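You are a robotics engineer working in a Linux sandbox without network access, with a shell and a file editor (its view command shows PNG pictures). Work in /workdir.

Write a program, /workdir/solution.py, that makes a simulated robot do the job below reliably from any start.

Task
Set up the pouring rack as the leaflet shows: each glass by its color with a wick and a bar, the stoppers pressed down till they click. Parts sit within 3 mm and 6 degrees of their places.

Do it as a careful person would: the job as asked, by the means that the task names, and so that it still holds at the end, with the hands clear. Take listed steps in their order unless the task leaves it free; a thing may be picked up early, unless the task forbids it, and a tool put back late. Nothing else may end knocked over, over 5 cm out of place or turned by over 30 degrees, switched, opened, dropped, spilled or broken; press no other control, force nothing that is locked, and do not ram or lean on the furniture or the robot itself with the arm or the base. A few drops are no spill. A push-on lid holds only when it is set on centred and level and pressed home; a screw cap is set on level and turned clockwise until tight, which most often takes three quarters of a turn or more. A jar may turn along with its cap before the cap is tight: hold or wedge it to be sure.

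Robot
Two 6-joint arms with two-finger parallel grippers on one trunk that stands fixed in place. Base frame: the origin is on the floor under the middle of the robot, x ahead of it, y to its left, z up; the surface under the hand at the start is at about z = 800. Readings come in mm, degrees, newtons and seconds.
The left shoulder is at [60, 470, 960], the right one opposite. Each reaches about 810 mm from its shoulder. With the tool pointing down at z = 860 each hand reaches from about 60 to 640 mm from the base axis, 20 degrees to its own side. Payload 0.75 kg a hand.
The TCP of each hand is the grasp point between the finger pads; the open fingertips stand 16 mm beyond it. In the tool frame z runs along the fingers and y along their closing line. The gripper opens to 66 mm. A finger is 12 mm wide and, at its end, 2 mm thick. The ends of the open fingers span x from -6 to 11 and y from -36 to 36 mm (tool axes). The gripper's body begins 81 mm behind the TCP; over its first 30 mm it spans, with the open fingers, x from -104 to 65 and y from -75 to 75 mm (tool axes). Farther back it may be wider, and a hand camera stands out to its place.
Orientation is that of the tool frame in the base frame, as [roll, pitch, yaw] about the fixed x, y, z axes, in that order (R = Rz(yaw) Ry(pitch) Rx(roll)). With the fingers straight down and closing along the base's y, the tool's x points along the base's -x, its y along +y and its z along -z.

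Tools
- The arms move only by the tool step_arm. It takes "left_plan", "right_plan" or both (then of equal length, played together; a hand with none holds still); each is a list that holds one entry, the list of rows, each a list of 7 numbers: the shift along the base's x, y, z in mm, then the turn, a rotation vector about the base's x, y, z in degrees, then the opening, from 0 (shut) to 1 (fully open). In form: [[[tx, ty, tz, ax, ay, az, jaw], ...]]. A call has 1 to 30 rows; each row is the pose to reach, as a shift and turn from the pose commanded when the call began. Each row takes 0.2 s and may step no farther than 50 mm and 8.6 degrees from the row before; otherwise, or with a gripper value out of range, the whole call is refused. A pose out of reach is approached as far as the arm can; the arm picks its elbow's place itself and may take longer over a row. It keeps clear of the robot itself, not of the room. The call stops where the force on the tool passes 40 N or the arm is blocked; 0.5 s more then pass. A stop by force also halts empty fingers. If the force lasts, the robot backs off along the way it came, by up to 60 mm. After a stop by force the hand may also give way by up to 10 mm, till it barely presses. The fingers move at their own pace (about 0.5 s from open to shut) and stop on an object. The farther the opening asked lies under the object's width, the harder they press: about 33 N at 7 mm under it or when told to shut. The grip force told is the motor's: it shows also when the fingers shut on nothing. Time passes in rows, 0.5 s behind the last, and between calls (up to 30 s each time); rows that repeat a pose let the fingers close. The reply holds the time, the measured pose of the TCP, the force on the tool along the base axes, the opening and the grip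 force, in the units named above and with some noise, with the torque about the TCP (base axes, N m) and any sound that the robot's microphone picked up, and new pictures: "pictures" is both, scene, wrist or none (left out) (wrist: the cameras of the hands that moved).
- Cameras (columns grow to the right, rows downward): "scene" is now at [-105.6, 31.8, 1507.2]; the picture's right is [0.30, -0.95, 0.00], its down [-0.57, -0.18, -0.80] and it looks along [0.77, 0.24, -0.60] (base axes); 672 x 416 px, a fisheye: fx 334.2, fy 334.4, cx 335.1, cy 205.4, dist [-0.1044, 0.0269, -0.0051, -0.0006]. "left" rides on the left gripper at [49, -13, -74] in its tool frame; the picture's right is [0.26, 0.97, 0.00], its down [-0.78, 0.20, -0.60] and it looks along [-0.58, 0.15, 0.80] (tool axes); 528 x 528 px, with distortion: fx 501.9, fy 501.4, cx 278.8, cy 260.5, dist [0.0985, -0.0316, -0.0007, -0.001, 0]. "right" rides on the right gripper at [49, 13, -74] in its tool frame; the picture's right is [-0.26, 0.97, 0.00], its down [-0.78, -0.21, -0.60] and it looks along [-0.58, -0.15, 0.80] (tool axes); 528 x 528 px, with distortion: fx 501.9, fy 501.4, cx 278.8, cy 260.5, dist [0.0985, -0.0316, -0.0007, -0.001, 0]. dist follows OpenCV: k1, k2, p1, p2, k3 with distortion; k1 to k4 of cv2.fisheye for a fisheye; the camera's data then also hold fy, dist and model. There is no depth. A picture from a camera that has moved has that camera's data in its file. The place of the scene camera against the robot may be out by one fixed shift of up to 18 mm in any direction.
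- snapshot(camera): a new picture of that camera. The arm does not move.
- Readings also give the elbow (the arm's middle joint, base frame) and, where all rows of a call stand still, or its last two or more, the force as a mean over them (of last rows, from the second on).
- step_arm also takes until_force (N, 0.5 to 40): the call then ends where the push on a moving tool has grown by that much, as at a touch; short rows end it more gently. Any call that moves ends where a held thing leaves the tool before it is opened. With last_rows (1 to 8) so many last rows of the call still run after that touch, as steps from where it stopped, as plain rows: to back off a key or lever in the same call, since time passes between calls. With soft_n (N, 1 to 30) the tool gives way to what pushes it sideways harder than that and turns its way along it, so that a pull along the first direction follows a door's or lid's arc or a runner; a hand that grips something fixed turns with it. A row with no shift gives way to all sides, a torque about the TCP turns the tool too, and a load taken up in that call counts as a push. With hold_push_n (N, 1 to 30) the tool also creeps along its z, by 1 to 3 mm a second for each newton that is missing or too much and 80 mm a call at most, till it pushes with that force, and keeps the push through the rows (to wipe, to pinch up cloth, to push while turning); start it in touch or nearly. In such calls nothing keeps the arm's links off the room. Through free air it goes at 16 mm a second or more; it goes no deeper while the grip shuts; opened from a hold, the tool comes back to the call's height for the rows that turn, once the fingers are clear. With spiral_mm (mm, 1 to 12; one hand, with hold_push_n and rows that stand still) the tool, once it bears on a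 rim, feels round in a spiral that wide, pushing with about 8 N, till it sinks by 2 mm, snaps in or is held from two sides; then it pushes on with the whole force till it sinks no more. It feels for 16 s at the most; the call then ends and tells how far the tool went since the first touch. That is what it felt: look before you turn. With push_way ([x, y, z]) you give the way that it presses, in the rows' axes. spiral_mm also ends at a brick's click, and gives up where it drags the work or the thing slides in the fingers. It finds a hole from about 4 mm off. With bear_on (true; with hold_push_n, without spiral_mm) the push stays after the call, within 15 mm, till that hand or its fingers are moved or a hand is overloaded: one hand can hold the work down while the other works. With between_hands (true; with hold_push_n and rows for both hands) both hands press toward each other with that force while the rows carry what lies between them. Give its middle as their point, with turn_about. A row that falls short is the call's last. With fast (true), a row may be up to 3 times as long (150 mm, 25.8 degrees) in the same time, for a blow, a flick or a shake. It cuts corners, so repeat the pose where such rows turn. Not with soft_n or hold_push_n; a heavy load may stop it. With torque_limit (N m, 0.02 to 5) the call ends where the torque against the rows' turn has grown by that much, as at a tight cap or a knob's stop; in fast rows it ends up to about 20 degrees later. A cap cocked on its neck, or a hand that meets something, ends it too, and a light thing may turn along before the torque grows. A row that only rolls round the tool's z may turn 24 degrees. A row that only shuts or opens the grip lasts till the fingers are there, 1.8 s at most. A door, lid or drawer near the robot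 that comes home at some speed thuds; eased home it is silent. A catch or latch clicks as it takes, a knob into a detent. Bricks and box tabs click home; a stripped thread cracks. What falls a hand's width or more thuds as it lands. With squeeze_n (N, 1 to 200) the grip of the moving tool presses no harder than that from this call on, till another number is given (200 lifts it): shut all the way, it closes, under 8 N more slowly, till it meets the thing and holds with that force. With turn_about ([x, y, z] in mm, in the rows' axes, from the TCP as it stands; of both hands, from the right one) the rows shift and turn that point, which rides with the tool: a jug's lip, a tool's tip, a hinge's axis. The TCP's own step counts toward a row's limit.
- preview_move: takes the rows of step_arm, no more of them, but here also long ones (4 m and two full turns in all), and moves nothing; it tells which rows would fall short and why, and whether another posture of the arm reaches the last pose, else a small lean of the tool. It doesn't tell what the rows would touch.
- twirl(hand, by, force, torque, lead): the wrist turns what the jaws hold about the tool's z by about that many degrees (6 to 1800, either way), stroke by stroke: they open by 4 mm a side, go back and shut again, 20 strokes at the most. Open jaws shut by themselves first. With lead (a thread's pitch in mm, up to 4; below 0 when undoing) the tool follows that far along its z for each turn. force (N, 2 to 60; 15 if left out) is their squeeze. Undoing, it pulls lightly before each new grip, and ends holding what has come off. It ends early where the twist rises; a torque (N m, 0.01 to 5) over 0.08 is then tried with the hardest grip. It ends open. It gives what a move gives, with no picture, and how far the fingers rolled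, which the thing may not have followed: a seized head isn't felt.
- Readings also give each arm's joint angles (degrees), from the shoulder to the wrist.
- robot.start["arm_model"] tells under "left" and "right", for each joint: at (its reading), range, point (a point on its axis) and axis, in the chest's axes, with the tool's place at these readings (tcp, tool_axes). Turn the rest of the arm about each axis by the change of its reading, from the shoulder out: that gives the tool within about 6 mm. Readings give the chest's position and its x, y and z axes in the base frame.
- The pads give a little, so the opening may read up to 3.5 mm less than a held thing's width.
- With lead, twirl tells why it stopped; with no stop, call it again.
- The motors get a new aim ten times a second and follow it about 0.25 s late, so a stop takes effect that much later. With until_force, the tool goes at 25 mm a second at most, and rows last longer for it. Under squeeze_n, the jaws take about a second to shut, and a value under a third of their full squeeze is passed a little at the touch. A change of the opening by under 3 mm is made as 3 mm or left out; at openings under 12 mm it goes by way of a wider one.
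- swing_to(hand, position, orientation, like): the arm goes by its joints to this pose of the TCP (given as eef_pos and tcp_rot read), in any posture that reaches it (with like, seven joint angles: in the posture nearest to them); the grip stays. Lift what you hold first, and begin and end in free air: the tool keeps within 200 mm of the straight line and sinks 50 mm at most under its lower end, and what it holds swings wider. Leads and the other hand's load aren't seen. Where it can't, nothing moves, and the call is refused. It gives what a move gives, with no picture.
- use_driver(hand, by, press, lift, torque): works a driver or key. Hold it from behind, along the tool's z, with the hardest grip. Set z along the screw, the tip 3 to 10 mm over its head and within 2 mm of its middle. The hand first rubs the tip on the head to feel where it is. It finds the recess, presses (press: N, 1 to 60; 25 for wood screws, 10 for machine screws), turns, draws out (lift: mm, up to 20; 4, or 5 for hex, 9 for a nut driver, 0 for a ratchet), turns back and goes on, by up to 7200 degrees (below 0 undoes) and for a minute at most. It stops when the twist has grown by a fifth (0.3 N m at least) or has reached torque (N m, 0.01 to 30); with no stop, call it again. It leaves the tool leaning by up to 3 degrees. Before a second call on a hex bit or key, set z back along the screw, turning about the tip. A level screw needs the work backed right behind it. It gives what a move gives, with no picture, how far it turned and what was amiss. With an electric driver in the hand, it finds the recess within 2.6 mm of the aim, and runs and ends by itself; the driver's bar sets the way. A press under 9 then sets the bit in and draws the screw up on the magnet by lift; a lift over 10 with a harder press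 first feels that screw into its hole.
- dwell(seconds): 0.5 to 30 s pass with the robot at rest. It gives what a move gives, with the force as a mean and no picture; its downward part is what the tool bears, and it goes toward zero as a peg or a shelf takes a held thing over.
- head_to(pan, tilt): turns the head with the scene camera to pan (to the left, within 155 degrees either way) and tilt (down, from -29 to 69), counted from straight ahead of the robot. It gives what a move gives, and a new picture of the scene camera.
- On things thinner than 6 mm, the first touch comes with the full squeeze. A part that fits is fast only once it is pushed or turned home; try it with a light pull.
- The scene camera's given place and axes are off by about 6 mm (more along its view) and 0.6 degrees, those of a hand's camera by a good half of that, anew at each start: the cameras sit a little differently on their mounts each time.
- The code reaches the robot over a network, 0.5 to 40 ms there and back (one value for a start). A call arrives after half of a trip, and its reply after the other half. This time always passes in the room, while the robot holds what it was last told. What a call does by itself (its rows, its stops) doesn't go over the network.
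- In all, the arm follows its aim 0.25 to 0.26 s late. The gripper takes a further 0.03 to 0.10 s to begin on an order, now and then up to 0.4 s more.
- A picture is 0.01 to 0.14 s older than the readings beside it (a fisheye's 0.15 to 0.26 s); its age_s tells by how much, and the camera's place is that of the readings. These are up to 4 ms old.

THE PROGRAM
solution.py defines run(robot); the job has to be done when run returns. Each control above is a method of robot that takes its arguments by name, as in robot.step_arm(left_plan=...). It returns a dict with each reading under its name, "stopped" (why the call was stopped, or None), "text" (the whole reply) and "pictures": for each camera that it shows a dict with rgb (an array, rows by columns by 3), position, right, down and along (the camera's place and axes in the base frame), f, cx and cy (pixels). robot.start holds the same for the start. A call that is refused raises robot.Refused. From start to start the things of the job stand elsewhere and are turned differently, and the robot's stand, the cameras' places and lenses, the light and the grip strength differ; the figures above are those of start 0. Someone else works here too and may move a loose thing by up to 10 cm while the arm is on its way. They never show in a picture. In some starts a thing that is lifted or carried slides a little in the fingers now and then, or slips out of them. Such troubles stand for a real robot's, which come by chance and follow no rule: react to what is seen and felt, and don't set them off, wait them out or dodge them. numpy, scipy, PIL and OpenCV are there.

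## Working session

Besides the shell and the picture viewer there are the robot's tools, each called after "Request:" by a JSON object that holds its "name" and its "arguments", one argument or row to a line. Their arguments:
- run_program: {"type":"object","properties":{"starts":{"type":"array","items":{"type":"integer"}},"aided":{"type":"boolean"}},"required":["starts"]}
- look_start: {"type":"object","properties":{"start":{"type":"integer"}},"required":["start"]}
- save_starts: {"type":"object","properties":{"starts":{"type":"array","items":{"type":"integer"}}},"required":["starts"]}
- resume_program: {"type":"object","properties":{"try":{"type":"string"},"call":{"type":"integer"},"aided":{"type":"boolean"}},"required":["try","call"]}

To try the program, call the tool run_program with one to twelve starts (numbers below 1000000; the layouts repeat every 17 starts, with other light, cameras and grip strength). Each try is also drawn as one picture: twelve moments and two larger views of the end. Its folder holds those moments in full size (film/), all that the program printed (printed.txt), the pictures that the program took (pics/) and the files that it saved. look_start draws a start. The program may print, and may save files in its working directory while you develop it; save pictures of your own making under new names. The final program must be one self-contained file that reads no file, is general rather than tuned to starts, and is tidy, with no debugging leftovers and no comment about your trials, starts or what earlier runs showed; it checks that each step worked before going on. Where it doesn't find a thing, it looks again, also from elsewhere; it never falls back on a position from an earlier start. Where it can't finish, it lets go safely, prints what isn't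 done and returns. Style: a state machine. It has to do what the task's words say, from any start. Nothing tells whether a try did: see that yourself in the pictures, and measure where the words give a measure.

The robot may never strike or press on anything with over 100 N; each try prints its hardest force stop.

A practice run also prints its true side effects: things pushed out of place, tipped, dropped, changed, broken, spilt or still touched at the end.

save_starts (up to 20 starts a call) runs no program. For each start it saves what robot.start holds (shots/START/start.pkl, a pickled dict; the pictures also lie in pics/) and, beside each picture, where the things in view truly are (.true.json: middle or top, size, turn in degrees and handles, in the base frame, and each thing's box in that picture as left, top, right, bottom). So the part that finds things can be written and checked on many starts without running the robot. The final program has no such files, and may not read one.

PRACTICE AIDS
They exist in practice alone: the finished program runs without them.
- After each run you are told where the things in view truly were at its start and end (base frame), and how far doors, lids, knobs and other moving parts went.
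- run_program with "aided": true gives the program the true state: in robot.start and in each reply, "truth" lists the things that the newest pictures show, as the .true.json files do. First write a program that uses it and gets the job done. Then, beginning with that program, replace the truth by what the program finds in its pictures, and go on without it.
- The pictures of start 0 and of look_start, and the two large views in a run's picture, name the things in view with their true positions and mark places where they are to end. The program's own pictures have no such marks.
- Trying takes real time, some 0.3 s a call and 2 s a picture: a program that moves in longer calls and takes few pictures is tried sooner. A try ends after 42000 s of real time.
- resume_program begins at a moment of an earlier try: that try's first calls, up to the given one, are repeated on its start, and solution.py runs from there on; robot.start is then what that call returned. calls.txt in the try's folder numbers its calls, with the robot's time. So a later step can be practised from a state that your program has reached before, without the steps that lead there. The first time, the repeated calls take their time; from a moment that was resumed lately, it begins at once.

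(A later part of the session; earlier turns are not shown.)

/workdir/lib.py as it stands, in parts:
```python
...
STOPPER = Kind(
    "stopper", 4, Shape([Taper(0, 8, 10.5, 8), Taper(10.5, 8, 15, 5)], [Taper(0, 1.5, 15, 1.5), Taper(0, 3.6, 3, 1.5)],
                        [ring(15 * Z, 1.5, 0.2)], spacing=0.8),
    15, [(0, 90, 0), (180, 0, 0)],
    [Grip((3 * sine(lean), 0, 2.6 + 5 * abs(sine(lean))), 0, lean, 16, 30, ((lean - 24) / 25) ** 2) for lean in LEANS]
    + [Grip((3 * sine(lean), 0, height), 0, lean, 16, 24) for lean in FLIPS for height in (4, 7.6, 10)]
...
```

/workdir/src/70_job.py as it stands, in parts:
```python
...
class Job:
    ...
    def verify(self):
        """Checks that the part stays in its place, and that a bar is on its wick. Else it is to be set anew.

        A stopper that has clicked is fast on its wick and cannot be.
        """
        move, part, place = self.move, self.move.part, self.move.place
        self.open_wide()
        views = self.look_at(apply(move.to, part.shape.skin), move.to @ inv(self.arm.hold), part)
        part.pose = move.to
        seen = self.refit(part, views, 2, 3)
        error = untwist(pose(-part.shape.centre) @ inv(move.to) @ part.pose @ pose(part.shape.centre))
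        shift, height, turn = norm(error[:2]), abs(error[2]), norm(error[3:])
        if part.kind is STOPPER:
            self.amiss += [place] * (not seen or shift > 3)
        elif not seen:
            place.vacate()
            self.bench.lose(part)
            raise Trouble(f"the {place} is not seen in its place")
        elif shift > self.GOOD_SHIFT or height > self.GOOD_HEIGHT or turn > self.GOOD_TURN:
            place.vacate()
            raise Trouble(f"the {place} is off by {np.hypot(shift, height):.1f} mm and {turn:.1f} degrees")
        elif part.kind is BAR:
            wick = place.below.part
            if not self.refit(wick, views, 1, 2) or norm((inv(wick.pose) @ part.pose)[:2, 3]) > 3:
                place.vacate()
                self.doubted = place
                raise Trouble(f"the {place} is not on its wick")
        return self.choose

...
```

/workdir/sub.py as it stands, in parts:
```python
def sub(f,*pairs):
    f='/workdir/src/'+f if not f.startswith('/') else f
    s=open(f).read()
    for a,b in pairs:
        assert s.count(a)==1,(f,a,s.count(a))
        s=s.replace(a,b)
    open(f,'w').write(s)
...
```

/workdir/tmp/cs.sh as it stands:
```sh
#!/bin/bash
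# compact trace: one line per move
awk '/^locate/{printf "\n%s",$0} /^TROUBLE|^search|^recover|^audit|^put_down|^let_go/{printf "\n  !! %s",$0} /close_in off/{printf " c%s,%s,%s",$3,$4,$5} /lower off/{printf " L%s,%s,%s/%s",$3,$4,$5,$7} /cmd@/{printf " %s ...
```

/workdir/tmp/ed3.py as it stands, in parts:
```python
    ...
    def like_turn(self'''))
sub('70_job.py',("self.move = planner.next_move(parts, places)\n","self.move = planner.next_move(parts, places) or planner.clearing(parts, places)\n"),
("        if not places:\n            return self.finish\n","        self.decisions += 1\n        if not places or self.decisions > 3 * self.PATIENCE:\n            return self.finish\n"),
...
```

Request:
{"name": "run_program", "arguments": {
  "starts": [22,26,28,29,33,34,35,38,40,41,47,48],
  "aided": true
}}

```text
start 22: the program crashed; ended at 1126 s after 692 calls; force stops 0; side effects: none; picture: runs/023_start22/film.png
truly, at the start (base frame, mm): pouring rack middle [430.0, 20.0, 814.0], turned -90.0 degrees; pink votive glass middle [513.0, 178.0, 841.0], turned -47.0 degrees; wick bar middle [460.0, -176.0, 814.0], turned -9.0 degrees; teal votive glass middle [486.0, 447.0, 841.0], turned -152.0 degrees; wick bar middle [453.0, -221.0, 814.0], turned -172.0 degrees; yellow votive glass middle [462.0, 280.0, 841.0], turned 151.0 degrees; votive wick middle [380.0, 271.0, 857.0], turned -87.0 degrees; wick bar middle [479.0, -293.0, 814.0], turned -3.0 degrees; purple votive glass middle [470.0, 354.0, 841.0], turned -87.0 degrees; votive wick middle [384.0, 193.0, 857.0], turned -87.0 degrees; wick bar middle [474.0, -367.0, 814.0], turned 163.0 degrees; scent marker middle [484.0, -106.0, 849.0], turned 124.0 degrees; wick stopper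 middle [335.0, -226.0, 815.0], turned 131.0 degrees; wick stopper middle [366.0, -304.0, 815.0], turned -140.0 degrees; wick stopper middle [376.0, -391.0, 815.0], turned -137.0 degrees; bar board middle [434.0, -296.0, 810.0], turned -93.0 degrees
truly, at the end (base frame, mm): pouring rack middle [430.0, 20.0, 814.0], turned -90.0 degrees; pink votive glass middle [478.0, 68.0, 849.0], turned -34.0 degrees; wick bar middle [478.0, 68.0, 882.0], turned 90.0 degrees; teal votive glass middle [479.0, -28.0, 849.0], turned 178.0 degrees; votive wick middle [382.0, 68.0, 871.0], turned -145.0 degrees; wick bar middle [382.0, 69.0, 882.0], turned -90.0 degrees; yellow votive glass middle [382.0, 69.0, 849.0], turned 106.0 degrees; votive wick middle [382.0, -27.0, 871.0], turned 123.0 degrees; wick bar middle [382.0, -27.0, 882.0], turned 90.0 degrees; purple votive glass middle [382.0, -28.0, 849.0], turned 93.0 degrees; wick bar middle [479.0, -27.0, 882.0], turned -90.0 degrees; scent marker middle [484.0, -106.0, 849.0], turned 124.0 degrees; wick stopper middle [329.0, -101.0, 807.0], turned 36.0 degrees; wick stopper middle [382.0, -27.0, 896.0], turned 141.0 degrees; open ink pad middle [605.0, 60.0, 807.0], turned -90.0 degrees; bar board middle [434.0, -296.0, 810.0], turned -93.0 degrees
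calls 693 cpu 122 MB 187
Traceback (most recent call last):
  File "solution.py", line 1880, in run
    try: JOB.run()
         ~~~~~~~^^
  File "solution.py", line 1385, in run
    state = state()
  File "solution.py", line 1866, in g
    try: return f(self)
                ~^^^^^^
  File "solution.py", line 1714, in verify
    self.amiss += [place] * (not seen or shift > 3)
                  ~~~~~~~~^~~~~~~~~~~~~~~~~~~~~~~~~
TypeError: can't multiply sequence by non-int of type 'numpy.bool'

start 26: the program crashed; ended at 1121 s after 703 calls; force stops 0; side effects: none; picture: runs/023_start26/film.png
truly, at the start (base frame, mm): pouring rack middle [429.0, -88.0, 814.0], turned -87.0 degrees; pink votive glass middle [507.0, 66.0, 841.0], turned -61.0 degrees; votive wick middle [361.0, 329.0, 857.0], turned -89.0 degrees; wick bar middle [452.0, -243.0, 814.0], turned 19.0 degrees; teal votive glass middle [479.0, 373.0, 841.0], turned 31.0 degrees; votive wick middle [362.0, 251.0, 857.0], turned -89.0 degrees; wick bar middle [475.0, -305.0, 814.0], turned 0.0 degrees; yellow votive glass middle [445.0, 179.0, 841.0], turned 87.0 degrees; votive wick middle [363.0, 173.0, 857.0], turned -89.0 degrees; wick bar middle [475.0, -365.0, 814.0], turned 0.0 degrees; purple votive glass middle [491.0, 288.0, 841.0], turned 168.0 degrees; votive wick middle [364.0, 95.0, 857.0], turned -89.0 degrees; wick bar middle [486.0, -437.0, 814.0], turned -167.0 degrees; scent marker middle [523.0, -244.0, 857.0], turned 156.0 degrees; wick stopper middle [357.0, -282.0, 815.0], turned -81.0 degrees; wick stopper middle [403.0, -304.0, 815.0], turned -67.0 degrees
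truly, at the end (base frame, mm): pouring rack middle [429.0, -88.0, 814.0], turned -87.0 degrees; pink votive glass middle [474.0, -39.0, 849.0], turned -59.0 degrees; votive wick middle [384.0, -138.0, 871.0], turned -42.0 degrees; wick bar middle [378.0, -43.0, 882.0], turned 93.0 degrees; teal votive glass middle [478.0, -133.0, 849.0], turned -57.0 degrees; wick bar middle [474.0, -39.0, 882.0], turned 93.0 degrees; yellow votive glass middle [379.0, -43.0, 849.0], turned 106.0 degrees; votive wick middle [478.0, -132.0, 871.0], turned 94.0 degrees; wick bar middle [478.0, -132.0, 882.0], turned 93.0 degrees; purple votive glass middle [384.0, -139.0, 849.0], turned 34.0 degrees; wick bar middle [384.0, -138.0, 882.0], turned 93.0 degrees; scent marker middle [523.0, -244.0, 857.0], turned 156.0 degrees; wick stopper middle [478.0, -132.0, 896.0], turned -139.0 degrees; wick stopper middle [403.0, -304.0, 815.0], turned -67.0 degrees; open ink pad middle [605.0, -40.0, 807.0], turned -90.0 degrees; bar board middle [430.0, -370.0, 810.0], turned -90.0 degrees
calls 704 cpu 87 MB 191
Traceback (most recent call last):
  File "solution.py", line 1880, in run
    try: JOB.run()
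         ~~~~~~~^^
  File "solution.py", line 1385, in run
    state = state()
  File "solution.py", line 1866, in g
    try: return f(self)
                ~^^^^^^
  File "solution.py", line 1714, in verify
    self.amiss += [place] * (not seen or shift > 3)
                  ~~~~~~~~^~~~~~~~~~~~~~~~~~~~~~~~~
TypeError: can't multiply sequence by non-int of type 'numpy.bool'

start 28: the program ran to its end; ended at 3112 s after 1633 calls; force stops 0; side effects: none; picture: runs/023_start28/film.png
truly, at the start (base frame, mm): pouring rack middle [401.0, -38.0, 814.0], turned -93.0 degrees; pink votive glass middle [479.0, 115.0, 841.0], turned 13.0 degrees; votive wick middle [367.0, 358.0, 857.0], turned -86.0 degrees; wick bar middle [484.0, -201.0, 814.0], turned -1.0 degrees; teal votive glass middle [433.0, 393.0, 841.0], turned -17.0 degrees; votive wick middle [372.0, 281.0, 857.0], turned -86.0 degrees; wick bar middle [458.0, -279.0, 814.0], turned -8.0 degrees; yellow votive glass middle [473.0, 210.0, 841.0], turned -86.0 degrees; votive wick middle [378.0, 203.0, 857.0], turned -86.0 degrees; wick bar middle [482.0, -321.0, 814.0], turned -1.0 degrees; purple votive glass middle [461.0, 281.0, 841.0], turned -76.0 degrees; votive wick middle [384.0, 125.0, 857.0], turned -86.0 degrees; wick bar middle [480.0, -381.0, 814.0], turned -1.0 degrees; scent marker middle [321.0, -271.0, 849.0], turned 126.0 degrees; wick stopper middle [345.0, -222.0, 815.0], turned 70.0 degrees; wick stopper middle [320.0, -317.0, 807.0], turned -169.0 degrees
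truly, at the end (base frame, mm): pouring rack middle [401.0, -38.0, 814.0], turned -92.0 degrees; pink votive glass middle [451.0, 8.0, 849.0], turned 55.0 degrees; wick bar middle [446.0, -87.0, 882.0], turned 88.0 degrees; teal votive glass middle [448.0, -88.0, 849.0], turned 131.0 degrees; wick bar middle [452.0, 8.0, 882.0], turned -93.0 degrees; yellow votive glass middle [355.0, 12.0, 849.0], turned -149.0 degrees; wick bar middle [352.0, -83.0, 882.0], turned -98.0 degrees; purple votive glass middle [351.0, -83.0, 849.0], turned 85.0 degrees; wick bar middle [355.0, 11.0, 882.0], turned 88.0 degrees; scent marker middle [491.0, -235.0, 857.0], turned -44.0 degrees; wick stopper middle [320.0, -317.0, 807.0], turned -169.0 degrees; wick stopper middle [502.0, -305.0, 815.0], turned 144.0 degrees; wick stopper middle [381.0, -453.0, 815.0], turned -141.0 degrees; bar board middle [436.0, -325.0, 810.0], turned -91.0 degrees; glass board middle [425.0, 245.0, 804.0], turned -86.0 degrees
verify: the bar of the purple seat is not seen in its place
thread: the bar does not go on the wick
thread: the bar does not go on the wick
thread: the bar does not go on the wick
thread: the bar does not go on the wick
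seat: the bar stops 10 mm above its place
seat: the bar stops 12 mm above its place
seat: the bar stops 11 mm above its place
seat: the bar stops 13 mm above its place
seat: the bar stops 11 mm above its place
Not done: bar of the purple seat, stopper of the teal seat, stopper of the pink seat, stopper of the purple seat, stopper of the yellow seat, marker
calls 1634 cpu 836 MB 211

start 29: the program crashed; ended at 1295 s after 798 calls; force stops 0; side effects: none; picture: runs/023_start29/film.png
truly, at the start (base frame, mm): pouring rack middle [443.0, -32.0, 814.0], turned -88.0 degrees; pink votive glass middle [518.0, 152.0, 841.0], turned -116.0 degrees; votive wick middle [364.0, 381.0, 857.0], turned -86.0 degrees; wick bar middle [447.0, -168.0, 814.0], turned 18.0 degrees; teal votive glass middle [477.0, 419.0, 841.0], turned -48.0 degrees; votive wick middle [369.0, 303.0, 857.0], turned -86.0 degrees; wick bar middle [454.0, -270.0, 814.0], turned -149.0 degrees; yellow votive glass middle [469.0, 231.0, 841.0], turned -86.0 degrees; votive wick middle [375.0, 225.0, 857.0], turned -86.0 degrees; wick bar middle [475.0, -315.0, 814.0], turned 0.0 degrees; purple votive glass middle [464.0, 309.0, 841.0], turned -86.0 degrees; votive wick middle [380.0, 147.0, 857.0], turned -86.0 degrees; wick bar middle [479.0, -408.0, 814.0], turned -172.0 degrees; scent marker middle [413.0, -444.0, 857.0], turned -1.0 degrees; wick stopper middle [375.0, -203.0, 815.0], turned -90.0 degrees; wick stopper middle [315.0, -234.0, 807.0], turned 19.0 degrees
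truly, at the end (base frame, mm): pouring rack middle [443.0, -32.0, 814.0], turned -88.0 degrees; pink votive glass middle [490.0, 18.0, 849.0], turned -129.0 degrees; wick bar middle [491.0, 17.0, 882.0], turned 92.0 degrees; votive wick middle [398.0, -81.0, 872.0], turned 167.0 degrees; wick bar middle [394.0, 15.0, 882.0], turned 92.0 degrees; yellow votive glass middle [394.0, 15.0, 849.0], turned -115.0 degrees; purple votive glass middle [398.0, -81.0, 849.0], turned 93.0 degrees; votive wick middle [394.0, 15.0, 871.0], turned -17.0 degrees; wick bar middle [398.0, -80.0, 882.0], turned 92.0 degrees; scent marker middle [413.0, -444.0, 857.0], turned -1.0 degrees; wick stopper middle [394.0, 15.0, 896.0], turned -177.0 degrees; open ink pad middle [605.0, 10.0, 807.0], turned -90.0 degrees; self-inking stamp middle [600.0, 120.0, 835.0], turned -90.0 degrees; glass board middle [422.0, 267.0, 804.0], turned -86.0 degrees; rubber stamp middle [600.0, 200.0, 834.0], turned -90.0 degrees; blunt pencil middle [697.0, 20.0, 803.0], turned 0.0 degrees
seat: the purple glass stops 6 mm above its place
verify: the wick of the teal seat is not seen in its place
calls 799 cpu 122 MB 195
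Traceback (most recent call last):
  File "solution.py", line 1880, in run
    try: JOB.run()
         ~~~~~~~^^
  File "solution.py", line 1385, in run
    state = state()
  File "solution.py", line 1866, in g
    try: return f(self)
                ~^^^^^^
  File "solution.py", line 1714, in verify
    self.amiss += [place] * (not seen or shift > 3)
                  ~~~~~~~~^~~~~~~~~~~~~~~~~~~~~~~~~
TypeError: can't multiply sequence by non-int of type 'numpy.bool'

start 33: the program crashed; ended at 1165 s after 710 calls; force stops 0; side effects: none; picture: runs/023_start33/film.png
truly, at the start (base frame, mm): pouring rack middle [380.0, -80.0, 814.0], turned -90.0 degrees; pink votive glass middle [429.0, 66.0, 841.0], turned 111.0 degrees; votive wick middle [317.0, 321.0, 857.0], turned -86.0 degrees; wick bar middle [423.0, -261.0, 814.0], turned 109.0 degrees; teal votive glass middle [386.0, 381.0, 838.0], turned -88.0 degrees; votive wick middle [322.0, 243.0, 857.0], turned -86.0 degrees; wick bar middle [439.0, -325.0, 811.0], turned -4.0 degrees; yellow votive glass middle [422.0, 172.0, 841.0], turned -86.0 degrees; votive wick middle [327.0, 165.0, 857.0], turned -86.0 degrees; wick bar middle [405.0, -370.0, 814.0], turned -1.0 degrees; purple votive glass middle [395.0, 273.0, 841.0], turned 173.0 degrees; votive wick middle [332.0, 88.0, 857.0], turned -86.0 degrees; wick bar middle [404.0, -430.0, 814.0], turned -1.0 degrees; scent marker middle [336.0, -370.0, 857.0], turned 13.0 degrees; wick stopper middle [284.0, -200.0, 807.0], turned -23.0 degrees; wick stopper middle [270.0, -318.0, 815.0], turned -79.0 degrees
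truly, at the end (base frame, mm): pouring rack middle [380.0, -80.0, 814.0], turned -90.0 degrees; pink votive glass middle [429.0, -32.0, 849.0], turned 110.0 degrees; votive wick middle [333.0, -127.0, 871.0], turned 176.0 degrees; wick bar middle [429.0, -31.0, 882.0], turned 90.0 degrees; teal votive glass middle [428.0, -129.0, 849.0], turned 92.0 degrees; wick bar middle [427.0, -128.0, 882.0], turned -90.0 degrees; yellow votive glass middle [331.0, -33.0, 849.0], turned 84.0 degrees; wick bar middle [331.0, -33.0, 882.0], turned -90.0 degrees; purple votive glass middle [333.0, -127.0, 849.0], turned -8.0 degrees; votive wick middle [427.0, -129.0, 871.0], turned -24.0 degrees; wick bar middle [333.0, -127.0, 882.0], turned 90.0 degrees; scent marker middle [335.0, -370.0, 857.0], turned 13.0 degrees; wick stopper middle [427.0, -129.0, 896.0], turned 35.0 degrees; open ink pad middle [555.0, -40.0, 807.0], turned -90.0 degrees; bar board middle [359.0, -375.0, 810.0], turned -91.0 degrees; leaflet middle [604.0, -363.0, 933.0], turned -89.0 degrees
carry: the left arm stopped: stopped in row 5 (left hand): the held thing left the tool; the commanded pose is now the measured one
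calls 711 cpu 126 MB 237
Traceback (most recent call last):
  File "solution.py", line 1880, in run
    try: JOB.run()
         ~~~~~~~^^
  File "solution.py", line 1385, in run
    state = state()
  File "solution.py", line 1866, in g
    try: return f(self)
                ~^^^^^^
  File "solution.py", line 1714, in verify
    self.amiss += [place] * (not seen or shift > 3)
                  ~~~~~~~~^~~~~~~~~~~~~~~~~~~~~~~~~
TypeError: can't multiply sequence by non-int of type 'numpy.bool'

start 34: the program crashed; ended at 1021 s after 648 calls; force stops 0; side effects: none; picture: runs/023_start34/film.png
truly, at the start (base frame, mm): pouring rack middle [412.0, 20.0, 814.0], turned -94.0 degrees; pink votive glass middle [501.0, 218.0, 841.0], turned -75.0 degrees; votive wick middle [371.0, 444.0, 857.0], turned -89.0 degrees; wick bar middle [448.0, -131.0, 811.0], turned -94.0 degrees; teal votive glass middle [503.0, 462.0, 841.0], turned 114.0 degrees; votive wick middle [372.0, 366.0, 857.0], turned -89.0 degrees; wick bar middle [475.0, -205.0, 814.0], turned 0.0 degrees; yellow votive glass middle [468.0, 289.0, 841.0], turned -89.0 degrees; votive wick middle [373.0, 288.0, 857.0], turned -89.0 degrees; wick bar middle [530.0, -283.0, 814.0], turned -95.0 degrees; purple votive glass middle [501.0, 365.0, 841.0], turned -116.0 degrees; votive wick middle [374.0, 210.0, 857.0], turned -89.0 degrees; wick bar middle [489.0, -362.0, 814.0], turned -18.0 degrees; scent marker middle [411.0, -228.0, 857.0], turned 51.0 degrees; wick stopper middle [394.0, -164.0, 815.0], turned 47.0 degrees; wick stopper middle [362.0, -270.0, 815.0], turned -132.0 degrees
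truly, at the end (base frame, mm): pouring rack middle [412.0, 20.0, 814.0], turned -94.0 degrees; pink votive glass middle [463.0, 65.0, 849.0], turned -94.0 degrees; wick bar middle [362.0, -22.0, 882.0], turned -93.0 degrees; teal votive glass middle [458.0, -31.0, 849.0], turned -99.0 degrees; votive wick middle [361.0, -23.0, 871.0], turned -2.0 degrees; wick bar middle [463.0, 64.0, 882.0], turned -95.0 degrees; yellow votive glass middle [367.0, 72.0, 849.0], turned 29.0 degrees; votive wick middle [367.0, 72.0, 871.0], turned 43.0 degrees; wick bar middle [367.0, 73.0, 882.0], turned -94.0 degrees; purple votive glass middle [361.0, -24.0, 849.0], turned -149.0 degrees; scent marker middle [411.0, -228.0, 857.0], turned 52.0 degrees; wick stopper middle [367.0, 72.0, 896.0], turned -120.0 degrees; open ink pad middle [605.0, 60.0, 807.0], turned -90.0 degrees; self-inking stamp middle [600.0, 170.0, 835.0], turned -90.0 degrees; glass board middle [423.0, 328.0, 804.0], turned -89.0 degrees; rubber stamp middle [600.0, 250.0, 834.0], turned -90.0 degrees
calls 649 cpu 100 MB 183
Traceback (most recent call last):
  File "solution.py", line 1880, in run
    try: JOB.run()
         ~~~~~~~^^
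  File "solution.py", line 1385, in run
    state = state()
  File "solution.py", line 1866, in g
    try: return f(self)
                ~^^^^^^
  File "solution.py", line 1714, in verify
    self.amiss += [place] * (not seen or shift > 3)
                  ~~~~~~~~^~~~~~~~~~~~~~~~~~~~~~~~~
TypeError: can't multiply sequence by non-int of type 'numpy.bool'

start 35: the program crashed; ended at 1017 s after 639 calls; force stops 0; side effects: none; picture: runs/023_start35/film.png
truly, at the start (base frame, mm): pouring rack middle [350.0, -74.0, 814.0], turned -92.0 degrees; pink votive glass middle [443.0, 85.0, 841.0], turned 18.0 degrees; votive wick middle [317.0, 318.0, 857.0], turned -90.0 degrees; wick bar middle [399.0, -262.0, 814.0], turned 11.0 degrees; teal votive glass middle [453.0, 350.0, 841.0], turned -122.0 degrees; votive wick middle [317.0, 240.0, 857.0], turned -90.0 degrees; wick bar middle [481.0, -285.0, 811.0], turned -79.0 degrees; yellow votive glass middle [413.0, 162.0, 841.0], turned -90.0 degrees; votive wick middle [318.0, 162.0, 857.0], turned -90.0 degrees; wick bar middle [471.0, -369.0, 814.0], turned 92.0 degrees; purple votive glass middle [391.0, 257.0, 841.0], turned 107.0 degrees; votive wick middle [318.0, 84.0, 857.0], turned -90.0 degrees; wick bar middle [444.0, -456.0, 814.0], turned 165.0 degrees; scent marker middle [400.0, -531.0, 857.0], turned -180.0 degrees; wick stopper middle [277.0, -360.0, 815.0], turned -134.0 degrees; wick stopper middle [288.0, -448.0, 815.0], turned 139.0 degrees
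truly, at the end (base frame, mm): pouring rack middle [350.0, -74.0, 814.0], turned -92.0 degrees; pink votive glass middle [400.0, -28.0, 849.0], turned 46.0 degrees; wick bar middle [304.0, -23.0, 882.0], turned -92.0 degrees; teal votive glass middle [397.0, -123.0, 849.0], turned -138.0 degrees; votive wick middle [301.0, -120.0, 871.0], turned 147.0 degrees; wick bar middle [399.0, -27.0, 882.0], turned 88.0 degrees; yellow votive glass middle [305.0, -24.0, 849.0], turned -167.0 degrees; wick bar middle [301.0, -120.0, 882.0], turned 88.0 degrees; purple votive glass middle [301.0, -120.0, 849.0], turned -60.0 degrees; votive wick middle [397.0, -123.0, 871.0], turned -31.0 degrees; wick bar middle [397.0, -123.0, 882.0], turned -91.0 degrees; scent marker middle [400.0, -531.0, 857.0], turned -180.0 degrees; wick stopper middle [365.0, -201.0, 807.0], turned 130.0 degrees; wick stopper middle [397.0, -123.0, 896.0], turned -95.0 degrees; open ink pad middle [555.0, -40.0, 807.0], turned -90.0 degrees; leaflet middle [608.0, -340.0, 933.0], turned -90.0 degrees
calls 640 cpu 82 MB 192
Traceback (most recent call last):
  File "solution.py", line 1880, in run
    try: JOB.run()
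         ~~~~~~~^^
  File "solution.py", line 1385, in run
    state = state()
  File "solution.py", line 1866, in g
    try: return f(self)
                ~^^^^^^
  File "solution.py", line 1714, in verify
    self.amiss += [place] * (not seen or shift > 3)
                  ~~~~~~~~^~~~~~~~~~~~~~~~~~~~~~~~~
TypeError: can't multiply sequence by non-int of type 'numpy.bool'

start 38: the program crashed; ended at 1111 s after 708 calls; force stops 0; side effects: none; picture: runs/023_start38/film.png
truly, at the start (base frame, mm): pouring rack middle [430.0, -130.0, 814.0], turned -90.0 degrees; pink votive glass middle [491.0, 39.0, 841.0], turned -77.0 degrees; votive wick middle [357.0, 277.0, 857.0], turned -87.0 degrees; wick bar middle [474.0, -272.0, 811.0], turned -52.0 degrees; teal votive glass middle [502.0, 310.0, 841.0], turned 89.0 degrees; votive wick middle [361.0, 199.0, 857.0], turned -87.0 degrees; wick bar middle [475.0, -355.0, 814.0], turned 0.0 degrees; yellow votive glass middle [459.0, 126.0, 841.0], turned -87.0 degrees; votive wick middle [364.0, 121.0, 857.0], turned -87.0 degrees; wick bar middle [511.0, -424.0, 814.0], turned 137.0 degrees; purple votive glass middle [451.0, 220.0, 841.0], turned -106.0 degrees; votive wick middle [368.0, 43.0, 857.0], turned -87.0 degrees; wick bar middle [475.0, -475.0, 814.0], turned 0.0 degrees; scent marker middle [389.0, -431.0, 857.0], turned -38.0 degrees; wick stopper middle [360.0, -244.0, 807.0], turned -159.0 degrees; wick stopper middle [337.0, -482.0, 815.0], turned 115.0 degrees
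truly, at the end (base frame, mm): pouring rack middle [430.0, -130.0, 814.0], turned -90.0 degrees; pink votive glass middle [479.0, -82.0, 849.0], turned -106.0 degrees; wick bar middle [479.0, -83.0, 882.0], turned -90.0 degrees; teal votive glass middle [477.0, -177.0, 849.0], turned -149.0 degrees; votive wick middle [477.0, -177.0, 871.0], turned 97.0 degrees; wick bar middle [476.0, -177.0, 882.0], turned -90.0 degrees; yellow votive glass middle [381.0, -82.0, 849.0], turned -58.0 degrees; votive wick middle [382.0, -178.0, 872.0], turned -54.0 degrees; wick bar middle [382.0, -81.0, 882.0], turned 90.0 degrees; purple votive glass middle [383.0, -178.0, 849.0], turned -91.0 degrees; wick bar middle [383.0, -178.0, 882.0], turned -93.0 degrees; scent marker middle [389.0, -431.0, 857.0], turned -38.0 degrees; wick stopper middle [360.0, -244.0, 807.0], turned -159.0 degrees; wick stopper middle [477.0, -177.0, 896.0], turned 116.0 degrees; open ink pad middle [605.0, -90.0, 807.0], turned -90.0 degrees; self-inking stamp middle [600.0, 20.0, 835.0], turned -90.0 degrees
calls 709 cpu 88 MB 192
Traceback (most recent call last):
  File "solution.py", line 1880, in run
    try: JOB.run()
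         ~~~~~~~^^
  File "solution.py", line 1385, in run
    state = state()
  File "solution.py", line 1866, in g
    try: return f(self)
                ~^^^^^^
  File "solution.py", line 1714, in verify
    self.amiss += [place] * (not seen or shift > 3)
                  ~~~~~~~~^~~~~~~~~~~~~~~~~~~~~~~~~
TypeError: can't multiply sequence by non-int of type 'numpy.bool'

start 40: the program crashed; ended at 1181 s after 739 calls; force stops 0; side effects: none; picture: runs/023_start40/film.png
truly, at the start (base frame, mm): pouring rack middle [420.0, -74.0, 814.0], turned 7.0 degrees; pink votive glass middle [481.0, 104.0, 841.0], turned 177.0 degrees; votive wick middle [354.0, 335.0, 857.0], turned -88.0 degrees; wick bar middle [487.0, -213.0, 814.0], turned -10.0 degrees; teal votive glass middle [495.0, 348.0, 841.0], turned 151.0 degrees; votive wick middle [357.0, 257.0, 857.0], turned -88.0 degrees; wick bar middle [509.0, -312.0, 811.0], turned -167.0 degrees; yellow votive glass middle [455.0, 183.0, 841.0], turned -88.0 degrees; votive wick middle [360.0, 179.0, 857.0], turned -88.0 degrees; wick bar middle [472.0, -356.0, 814.0], turned -1.0 degrees; purple votive glass middle [452.0, 261.0, 841.0], turned -88.0 degrees; votive wick middle [364.0, 102.0, 857.0], turned -88.0 degrees; wick bar middle [423.0, -431.0, 814.0], turned -118.0 degrees; scent marker middle [329.0, -327.0, 857.0], turned 64.0 degrees; wick stopper middle [343.0, -280.0, 815.0], turned 42.0 degrees; wick stopper middle [376.0, -413.0, 815.0], turned 37.0 degrees
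truly, at the end (base frame, mm): pouring rack middle [420.0, -74.0, 814.0], turned 7.0 degrees; pink votive glass middle [367.0, -33.0, 849.0], turned -175.0 degrees; votive wick middle [367.0, -33.0, 871.0], turned 176.0 degrees; yellow votive glass middle [378.0, -128.0, 849.0], turned 115.0 degrees; votive wick middle [379.0, -128.0, 871.0], turned 161.0 degrees; wick bar middle [379.0, -127.0, 882.0], turned 7.0 degrees; wick bar middle [368.0, -33.0, 882.0], turned 7.0 degrees; scent marker middle [329.0, -327.0, 857.0], turned 64.0 degrees; wick stopper middle [367.0, -33.0, 896.0], turned -72.0 degrees; glass board middle [409.0, 220.0, 804.0], turned -88.0 degrees; open ink pad middle [605.0, -40.0, 807.0], turned -90.0 degrees; self-inking stamp middle [600.0, 70.0, 835.0], turned -90.0 degrees; rubber stamp middle [600.0, 150.0, 834.0], turned -90.0 degrees; bar board middle [427.0, -361.0, 810.0], turned -91.0 degrees; blunt pencil middle [697.0, -30.0, 803.0], turned 0.0 degrees; rubber stamp middle [600.0, 230.0, 834.0], turned -90.0 degrees
calls 740 cpu 97 MB 215
Traceback (most recent call last):
  File "solution.py", line 1880, in run
    try: JOB.run()
         ~~~~~~~^^
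  File "solution.py", line 1385, in run
    state = state()
  File "solution.py", line 1866, in g
    try: return f(self)
                ~^^^^^^
  File "solution.py", line 1714, in verify
    self.amiss += [place] * (not seen or shift > 3)
                  ~~~~~~~~^~~~~~~~~~~~~~~~~~~~~~~~~
TypeError: can't multiply sequence by non-int of type 'numpy.bool'

start 41: the program crashed; ended at 1270 s after 772 calls; force stops 0; side effects: none; picture: runs/023_start41/film.png
truly, at the start (base frame, mm): pouring rack middle [435.0, -131.0, 814.0], turned -91.0 degrees; pink votive glass middle [519.0, 66.0, 841.0], turned 165.0 degrees; votive wick middle [358.0, 313.0, 857.0], turned -84.0 degrees; wick bar middle [475.0, -295.0, 814.0], turned 0.0 degrees; teal votive glass middle [436.0, 325.0, 841.0], turned 56.0 degrees; votive wick middle [366.0, 235.0, 857.0], turned -84.0 degrees; wick bar middle [475.0, -355.0, 814.0], turned 0.0 degrees; yellow votive glass middle [456.0, 147.0, 841.0], turned 170.0 degrees; votive wick middle [375.0, 158.0, 857.0], turned -84.0 degrees; wick bar middle [457.0, -440.0, 814.0], turned 73.0 degrees; purple votive glass middle [460.0, 246.0, 841.0], turned -84.0 degrees; votive wick middle [383.0, 80.0, 857.0], turned -84.0 degrees; wick bar middle [533.0, -515.0, 811.0], turned -77.0 degrees; scent marker middle [414.0, -549.0, 857.0], turned -127.0 degrees; wick stopper middle [357.0, -248.0, 807.0], turned -169.0 degrees; wick stopper middle [399.0, -361.0, 815.0], turned 57.0 degrees
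truly, at the end (base frame, mm): pouring rack middle [435.0, -131.0, 814.0], turned -91.0 degrees; pink votive glass middle [484.0, -83.0, 849.0], turned 119.0 degrees; votive wick middle [386.0, -177.0, 872.0], turned -35.0 degrees; wick bar middle [482.0, -179.0, 882.0], turned 88.0 degrees; teal votive glass middle [481.0, -179.0, 849.0], turned -155.0 degrees; wick bar middle [388.0, -82.0, 882.0], turned 88.0 degrees; yellow votive glass middle [388.0, -83.0, 849.0], turned -147.0 degrees; votive wick middle [482.0, -180.0, 871.0], turned -81.0 degrees; wick bar middle [485.0, -83.0, 882.0], turned -92.0 degrees; purple votive glass middle [386.0, -177.0, 849.0], turned -145.0 degrees; wick bar middle [387.0, -177.0, 882.0], turned 89.0 degrees; scent marker middle [413.0, -549.0, 857.0], turned -127.0 degrees; wick stopper middle [482.0, -180.0, 896.0], turned -6.0 degrees; open ink pad middle [605.0, -90.0, 807.0], turned -90.0 degrees; leaflet middle [658.0, -390.0, 933.0], turned -90.0 degrees; bar board middle [429.0, -420.0, 810.0], turned -90.0 degrees
calls 773 cpu 118 MB 208
Traceback (most recent call last):
  File "solution.py", line 1880, in run
    try: JOB.run()
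         ~~~~~~~^^
  File "solution.py", line 1385, in run
    state = state()
  File "solution.py", line 1866, in g
    try: return f(self)
                ~^^^^^^
  File "solution.py", line 1714, in verify
    self.amiss += [place] * (not seen or shift > 3)
                  ~~~~~~~~^~~~~~~~~~~~~~~~~~~~~~~~~
TypeError: can't multiply sequence by non-int of type 'numpy.bool'

start 47: the program crashed; ended at 1098 s after 663 calls; force stops 0; side effects: none; picture: runs/023_start47/film.png
truly, at the start (base frame, mm): pouring rack middle [357.0, -19.0, 814.0], turned -92.0 degrees; pink votive glass middle [447.0, 127.0, 841.0], turned -15.0 degrees; votive wick middle [311.0, 373.0, 857.0], turned -89.0 degrees; wick bar middle [457.0, -177.0, 814.0], turned -3.0 degrees; teal votive glass middle [437.0, 435.0, 837.0], turned 97.0 degrees; votive wick middle [312.0, 295.0, 857.0], turned -89.0 degrees; wick bar middle [447.0, -239.0, 814.0], turned 158.0 degrees; yellow votive glass middle [409.0, 219.0, 841.0], turned -89.0 degrees; votive wick middle [314.0, 217.0, 857.0], turned -89.0 degrees; wick bar middle [427.0, -312.0, 814.0], turned -1.0 degrees; purple votive glass middle [398.0, 349.0, 841.0], turned 139.0 degrees; votive wick middle [316.0, 139.0, 857.0], turned -89.0 degrees; wick bar middle [428.0, -394.0, 814.0], turned 156.0 degrees; scent marker middle [384.0, -490.0, 849.0], turned 79.0 degrees; wick stopper middle [314.0, -172.0, 815.0], turned 103.0 degrees; wick stopper middle [290.0, -329.0, 815.0], turned 65.0 degrees
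truly, at the end (base frame, mm): pouring rack middle [357.0, -19.0, 814.0], turned -92.0 degrees; pink votive glass middle [408.0, 28.0, 849.0], turned -171.0 degrees; votive wick middle [307.0, -65.0, 871.0], turned -4.0 degrees; wick bar middle [403.0, -70.0, 882.0], turned 88.0 degrees; teal votive glass middle [404.0, -70.0, 849.0], turned -89.0 degrees; wick bar middle [407.0, 28.0, 882.0], turned -93.0 degrees; yellow votive glass middle [312.0, 31.0, 849.0], turned 43.0 degrees; wick bar middle [311.0, 31.0, 882.0], turned 88.0 degrees; purple votive glass middle [307.0, -65.0, 849.0], turned -75.0 degrees; wick bar middle [307.0, -65.0, 882.0], turned -92.0 degrees; scent marker middle [384.0, -490.0, 849.0], turned 79.0 degrees; wick stopper middle [307.0, -65.0, 896.0], turned 18.0 degrees; wick stopper middle [290.0, -329.0, 815.0], turned 65.0 degrees; bar board middle [382.0, -316.0, 810.0], turned -91.0 degrees; open ink pad middle [555.0, 10.0, 807.0], turned -90.0 degrees; self-inking stamp middle [550.0, 120.0, 835.0], turned -90.0 degrees
calls 664 cpu 79 MB 191
Traceback (most recent call last):
  File "solution.py", line 1880, in run
    try: JOB.run()
         ~~~~~~~^^
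  File "solution.py", line 1385, in run
    state = state()
  File "solution.py", line 1866, in g
    try: return f(self)
                ~^^^^^^
  File "solution.py", line 1714, in verify
    self.amiss += [place] * (not seen or shift > 3)
                  ~~~~~~~~^~~~~~~~~~~~~~~~~~~~~~~~~
TypeError: can't multiply sequence by non-int of type 'numpy.bool'

start 48: the program crashed; ended at 1140 s after 707 calls; force stops 0; side effects: none; picture: runs/023_start48/film.png
truly, at the start (base frame, mm): pouring rack middle [405.0, -25.0, 814.0], turned 7.0 degrees; pink votive glass middle [454.0, 146.0, 841.0], turned -89.0 degrees; votive wick middle [357.0, 379.0, 857.0], turned -89.0 degrees; wick bar middle [484.0, -178.0, 814.0], turned -13.0 degrees; teal votive glass middle [478.0, 436.0, 838.0], turned -85.0 degrees; votive wick middle [357.0, 301.0, 857.0], turned -89.0 degrees; wick bar middle [479.0, -257.0, 814.0], turned -1.0 degrees; yellow votive glass middle [453.0, 224.0, 841.0], turned -89.0 degrees; votive wick middle [358.0, 223.0, 857.0], turned -89.0 degrees; wick bar middle [493.0, -322.0, 814.0], turned -157.0 degrees; purple votive glass middle [452.0, 302.0, 841.0], turned -89.0 degrees; votive wick middle [359.0, 145.0, 857.0], turned -89.0 degrees; wick bar middle [453.0, -395.0, 814.0], turned 148.0 degrees; scent marker middle [423.0, -223.0, 857.0], turned 98.0 degrees; wick stopper middle [351.0, -211.0, 815.0], turned 23.0 degrees; wick stopper middle [385.0, -251.0, 815.0], turned -71.0 degrees
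truly, at the end (base frame, mm): pouring rack middle [405.0, -25.0, 814.0], turned 7.0 degrees; pink votive glass middle [353.0, 17.0, 849.0], turned -128.0 degrees; votive wick middle [365.0, -79.0, 871.0], turned 128.0 degrees; wick bar middle [365.0, -78.0, 882.0], turned -173.0 degrees; yellow votive glass middle [365.0, -79.0, 849.0], turned 106.0 degrees; votive wick middle [354.0, 17.0, 871.0], turned -171.0 degrees; wick bar middle [354.0, 18.0, 882.0], turned -173.0 degrees; scent marker middle [423.0, -223.0, 857.0], turned 98.0 degrees; wick stopper middle [351.0, -211.0, 815.0], turned 23.0 degrees; wick stopper middle [354.0, 17.0, 896.0], turned -91.0 degrees; open ink pad middle [605.0, 10.0, 807.0], turned -90.0 degrees; glass board middle [408.0, 263.0, 804.0], turned -89.0 degrees; self-inking stamp middle [600.0, 120.0, 835.0], turned -90.0 degrees; rubber stamp middle [600.0, 200.0, 834.0], turned -90.0 degrees; bar board middle [433.0, -321.0, 810.0], turned -91.0 degrees; blunt pencil middle [697.0, 20.0, 803.0], turned 0.0 degrees
calls 708 cpu 93 MB 188
Traceback (most recent call last):
  File "solution.py", line 1880, in run
    try: JOB.run()
         ~~~~~~~^^
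  File "solution.py", line 1385, in run
    state = state()
  File "solution.py", line 1866, in g
    try: return f(self)
                ~^^^^^^
  File "solution.py", line 1714, in verify
    self.amiss += [place] * (not seen or shift > 3)
                  ~~~~~~~~^~~~~~~~~~~~~~~~~~~~~~~~~
TypeError: can't multiply sequence by non-int of type 'numpy.bool'
```

```bash
cd /workdir && python3 - <<'E'
from sub import *
sub('70_job.py',('''        if part.kind is STOPPER:
            self.amiss += [place] * (not seen or shift > 3)
        elif not seen:
''','''        if part.kind is STOPPER:
            if not seen or shift > 3:
                self.amiss.append(place)
        elif not seen:
'''))
E
python3 build.py rec.py dev.py; bash tmp/cs.sh runs/023_start28 | sed -n '10,24p' | cut -c1-330; echo; bash tmp/cs.sh runs/023_start29 | grep -B1 -A4 '!!' | cut -c1-300; bash tmp/cs.sh runs/023_start33 | grep -B1 -A2 '!!' | cut -c1-250
```

```text
@464 wick right lean 24 to wick c-0.8,0.0,1.8 c0.1,1.6,0.3 c0.2,0.7,-0.2 L-1.0,-0.7,-1.1/1.0 V0.75/0.74:0.4,0.5,0.7,0.0,-0.2,-0.0
@506 wick left lean 24 to wick c0.0,-0.2,-0.1 c-1.5,-0.6,0.1 c-0.3,0.1,0.9 L0.4,1.3,-0.6/2.1 V0.78/0.76:0.2,-0.3,-0.3,-0.1,-0.1,-0.0
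@547 bar right lean 12 tilt 2.0 to bar
  !! search@555
@571 bar right lean 0 tilt 4.0 to bar c0.4,-0.2,-0.1 c-0.0,-0.9,-0.2 L0.4,-0.1,-0.1/-0.1 c0.7,0.0,0.1 L0.1,-0.7,0.4/2.4 V0.37/0.33:2.7,1.4,2.7,5.0,-2.6,-8.7
  !! TROUBLE verify 613 the bar is not seen in its place
  !! recover@613
  !! search@614
@627 bar right lean 24 tilt 2.0 to bar c0.1,-0.5,-0.1 c-0.7,1.0,-0.4 L-0.7,-1.6,-6.4/4.2
  !! TROUBLE thread 656 the bar does not go on the wick
  !! recover@656 c0.8,-0.0,0.4 L-3.5,-2.5,-5.4/5.8
  !! TROUBLE thread 671 the bar does not go on the wick
  !! recover@671 c0.3,0.2,0.6 L-1.0,-2.4,-5.1/5.0
  !! TROUBLE thread 686 the bar does not go on the wick
  !! recover@686 c1.5,-0.2,1.2 L-2.7,-2.6,-4.8/5.3

@233 purple glass left lean 24 to glass c0.4,0.7,0.1 c1.5,0.6,-0.1 c-0.7,-0.6,0.7 L-1.9,0.5,-6.1/4.3 spiral8.34
  !! TROUBLE seat 269 the purple glass stops 6 mm above its place
  !! recover@269 c-0.1,-0.3,-1.4 L-0.3,-0.3,-1.0/0.6 V0.92/0.86:0.5,0.6,-0.3,-0.0,-0.5,0.0
@294 wick left lean 24 to wick c0.2,0.1,0.7 c0.2,0.3,0.7 L-0.8,0.6,-1.1/0.3 V0.81/0.80:0.5,-0.5,0.3,-0.2,-0.3,-0.0
@329 wick left lean 24 to 430.  80. 800. c0.9,0.0,-0.4 c-0.2,-0.6,-0.0 L-0.9,-0.5,-1.5/1.7
@355 wick left lean 0 to 370. 120. 808. c0.3,0.8,-0.6 c0.5,-0.4,0.4 L-0.0,-0.1,-1.3/3.3
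@382 wick left lean 0 to 410. 120. 808. c0.8,1.2,0.1 c0.5,0.2,0.7 L-1.1,0.4,-1.4/3.3
@406 wick right lean -30 to wick c0.8,0.7,-0.6 c-0.0,0.2,-0.5 L-3.4,-1.5,-4.3/4.7 V0.28/0.17:-0.3,-8.3,0.2,10.3,0.9,-0.0
  !! TROUBLE verify 445 the wick is not seen in its place
  !! recover@445
  !! search@446
@463 wick right lean 0 tilt 22.0 to wick c-0.1,0.5,-0.1 c-0.8,0.8,0.9 L-0.1,0.1,-1.1/2.6 V0.72/0.64:-0.1,-0.6,-0.3,0.2,-0.0,0.0
@497 wick right lean 35 to wick c0.4,0.1,0.9 c-0.5,-0.6,0.6 L-0.2,-0.2,-0.8/0.2 V0.91/0.90:-0.2,0.4,0.8,0.2,-0.0,0.0
@532 wick left lean 12 to wick c0.7,-0.2,-0.4 c0.2,-0.6,1.1 L-0.5,0.3,-1.5/2.2 V0.90/0.88:-0.2,-0.3,-0.2,0.0,-0.3,0.0
@571 bar right lean 12 to bar c0.1,-0.2,0.1 c-0.0,0.7,1.7 L0.1,0.0,2.7/1.0 c-0.4,0.6,0.5 L0.1,0.2,-0.3/4.0 V0.74/0.74:-0.1,1.3,0.6,1.1,-0.3,0.4
@224 teal glass left lean 35 tilt 20.0 to glass c0.6,0.2,0.7
  !! TROUBLE carry 239 the left arm stopped: stopped in row 5 (left hand): the held thing left the tool; the commanded pose is now the measured one
  !! recover@239
  !! audit@241
  !! search@254
@269 teal glass left lean 42 tilt 90.0 to glass c-0.6,-0.3,-0.6 c-0.4,-0.9,1.2 L0.1,1.0,-0.6/-0.2 V0.97/0.95:-0.5,-0.9,0.0,-0.1,0.0,0.0
@304 wick left lean 24 tilt 4.0 to wick c0.6,-0.3,0.0 c1.5,-0.9,1.2 c0.5,-0.4,0.0 L-0.7,1.5,-3.0/0.7 V0.89/0.85:0.4,-0.2,1.1,-0.1,-0.0,-0.0
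--
@646 stopper right lean 24 to stopper
  !! search@651
@665 stopper right lean 24 to stopper c0.5,0.7,-0.0 c-0.3,0.3,0.8 L0.2,0.1,0.5/0.3 c-0.5,1.0,0.9 L-0.3,-0.3,-1.5/1.1 snap14.29 V0.77/0.77:-0.6,0.3,1.1,-0.2,0.2,0.0
```

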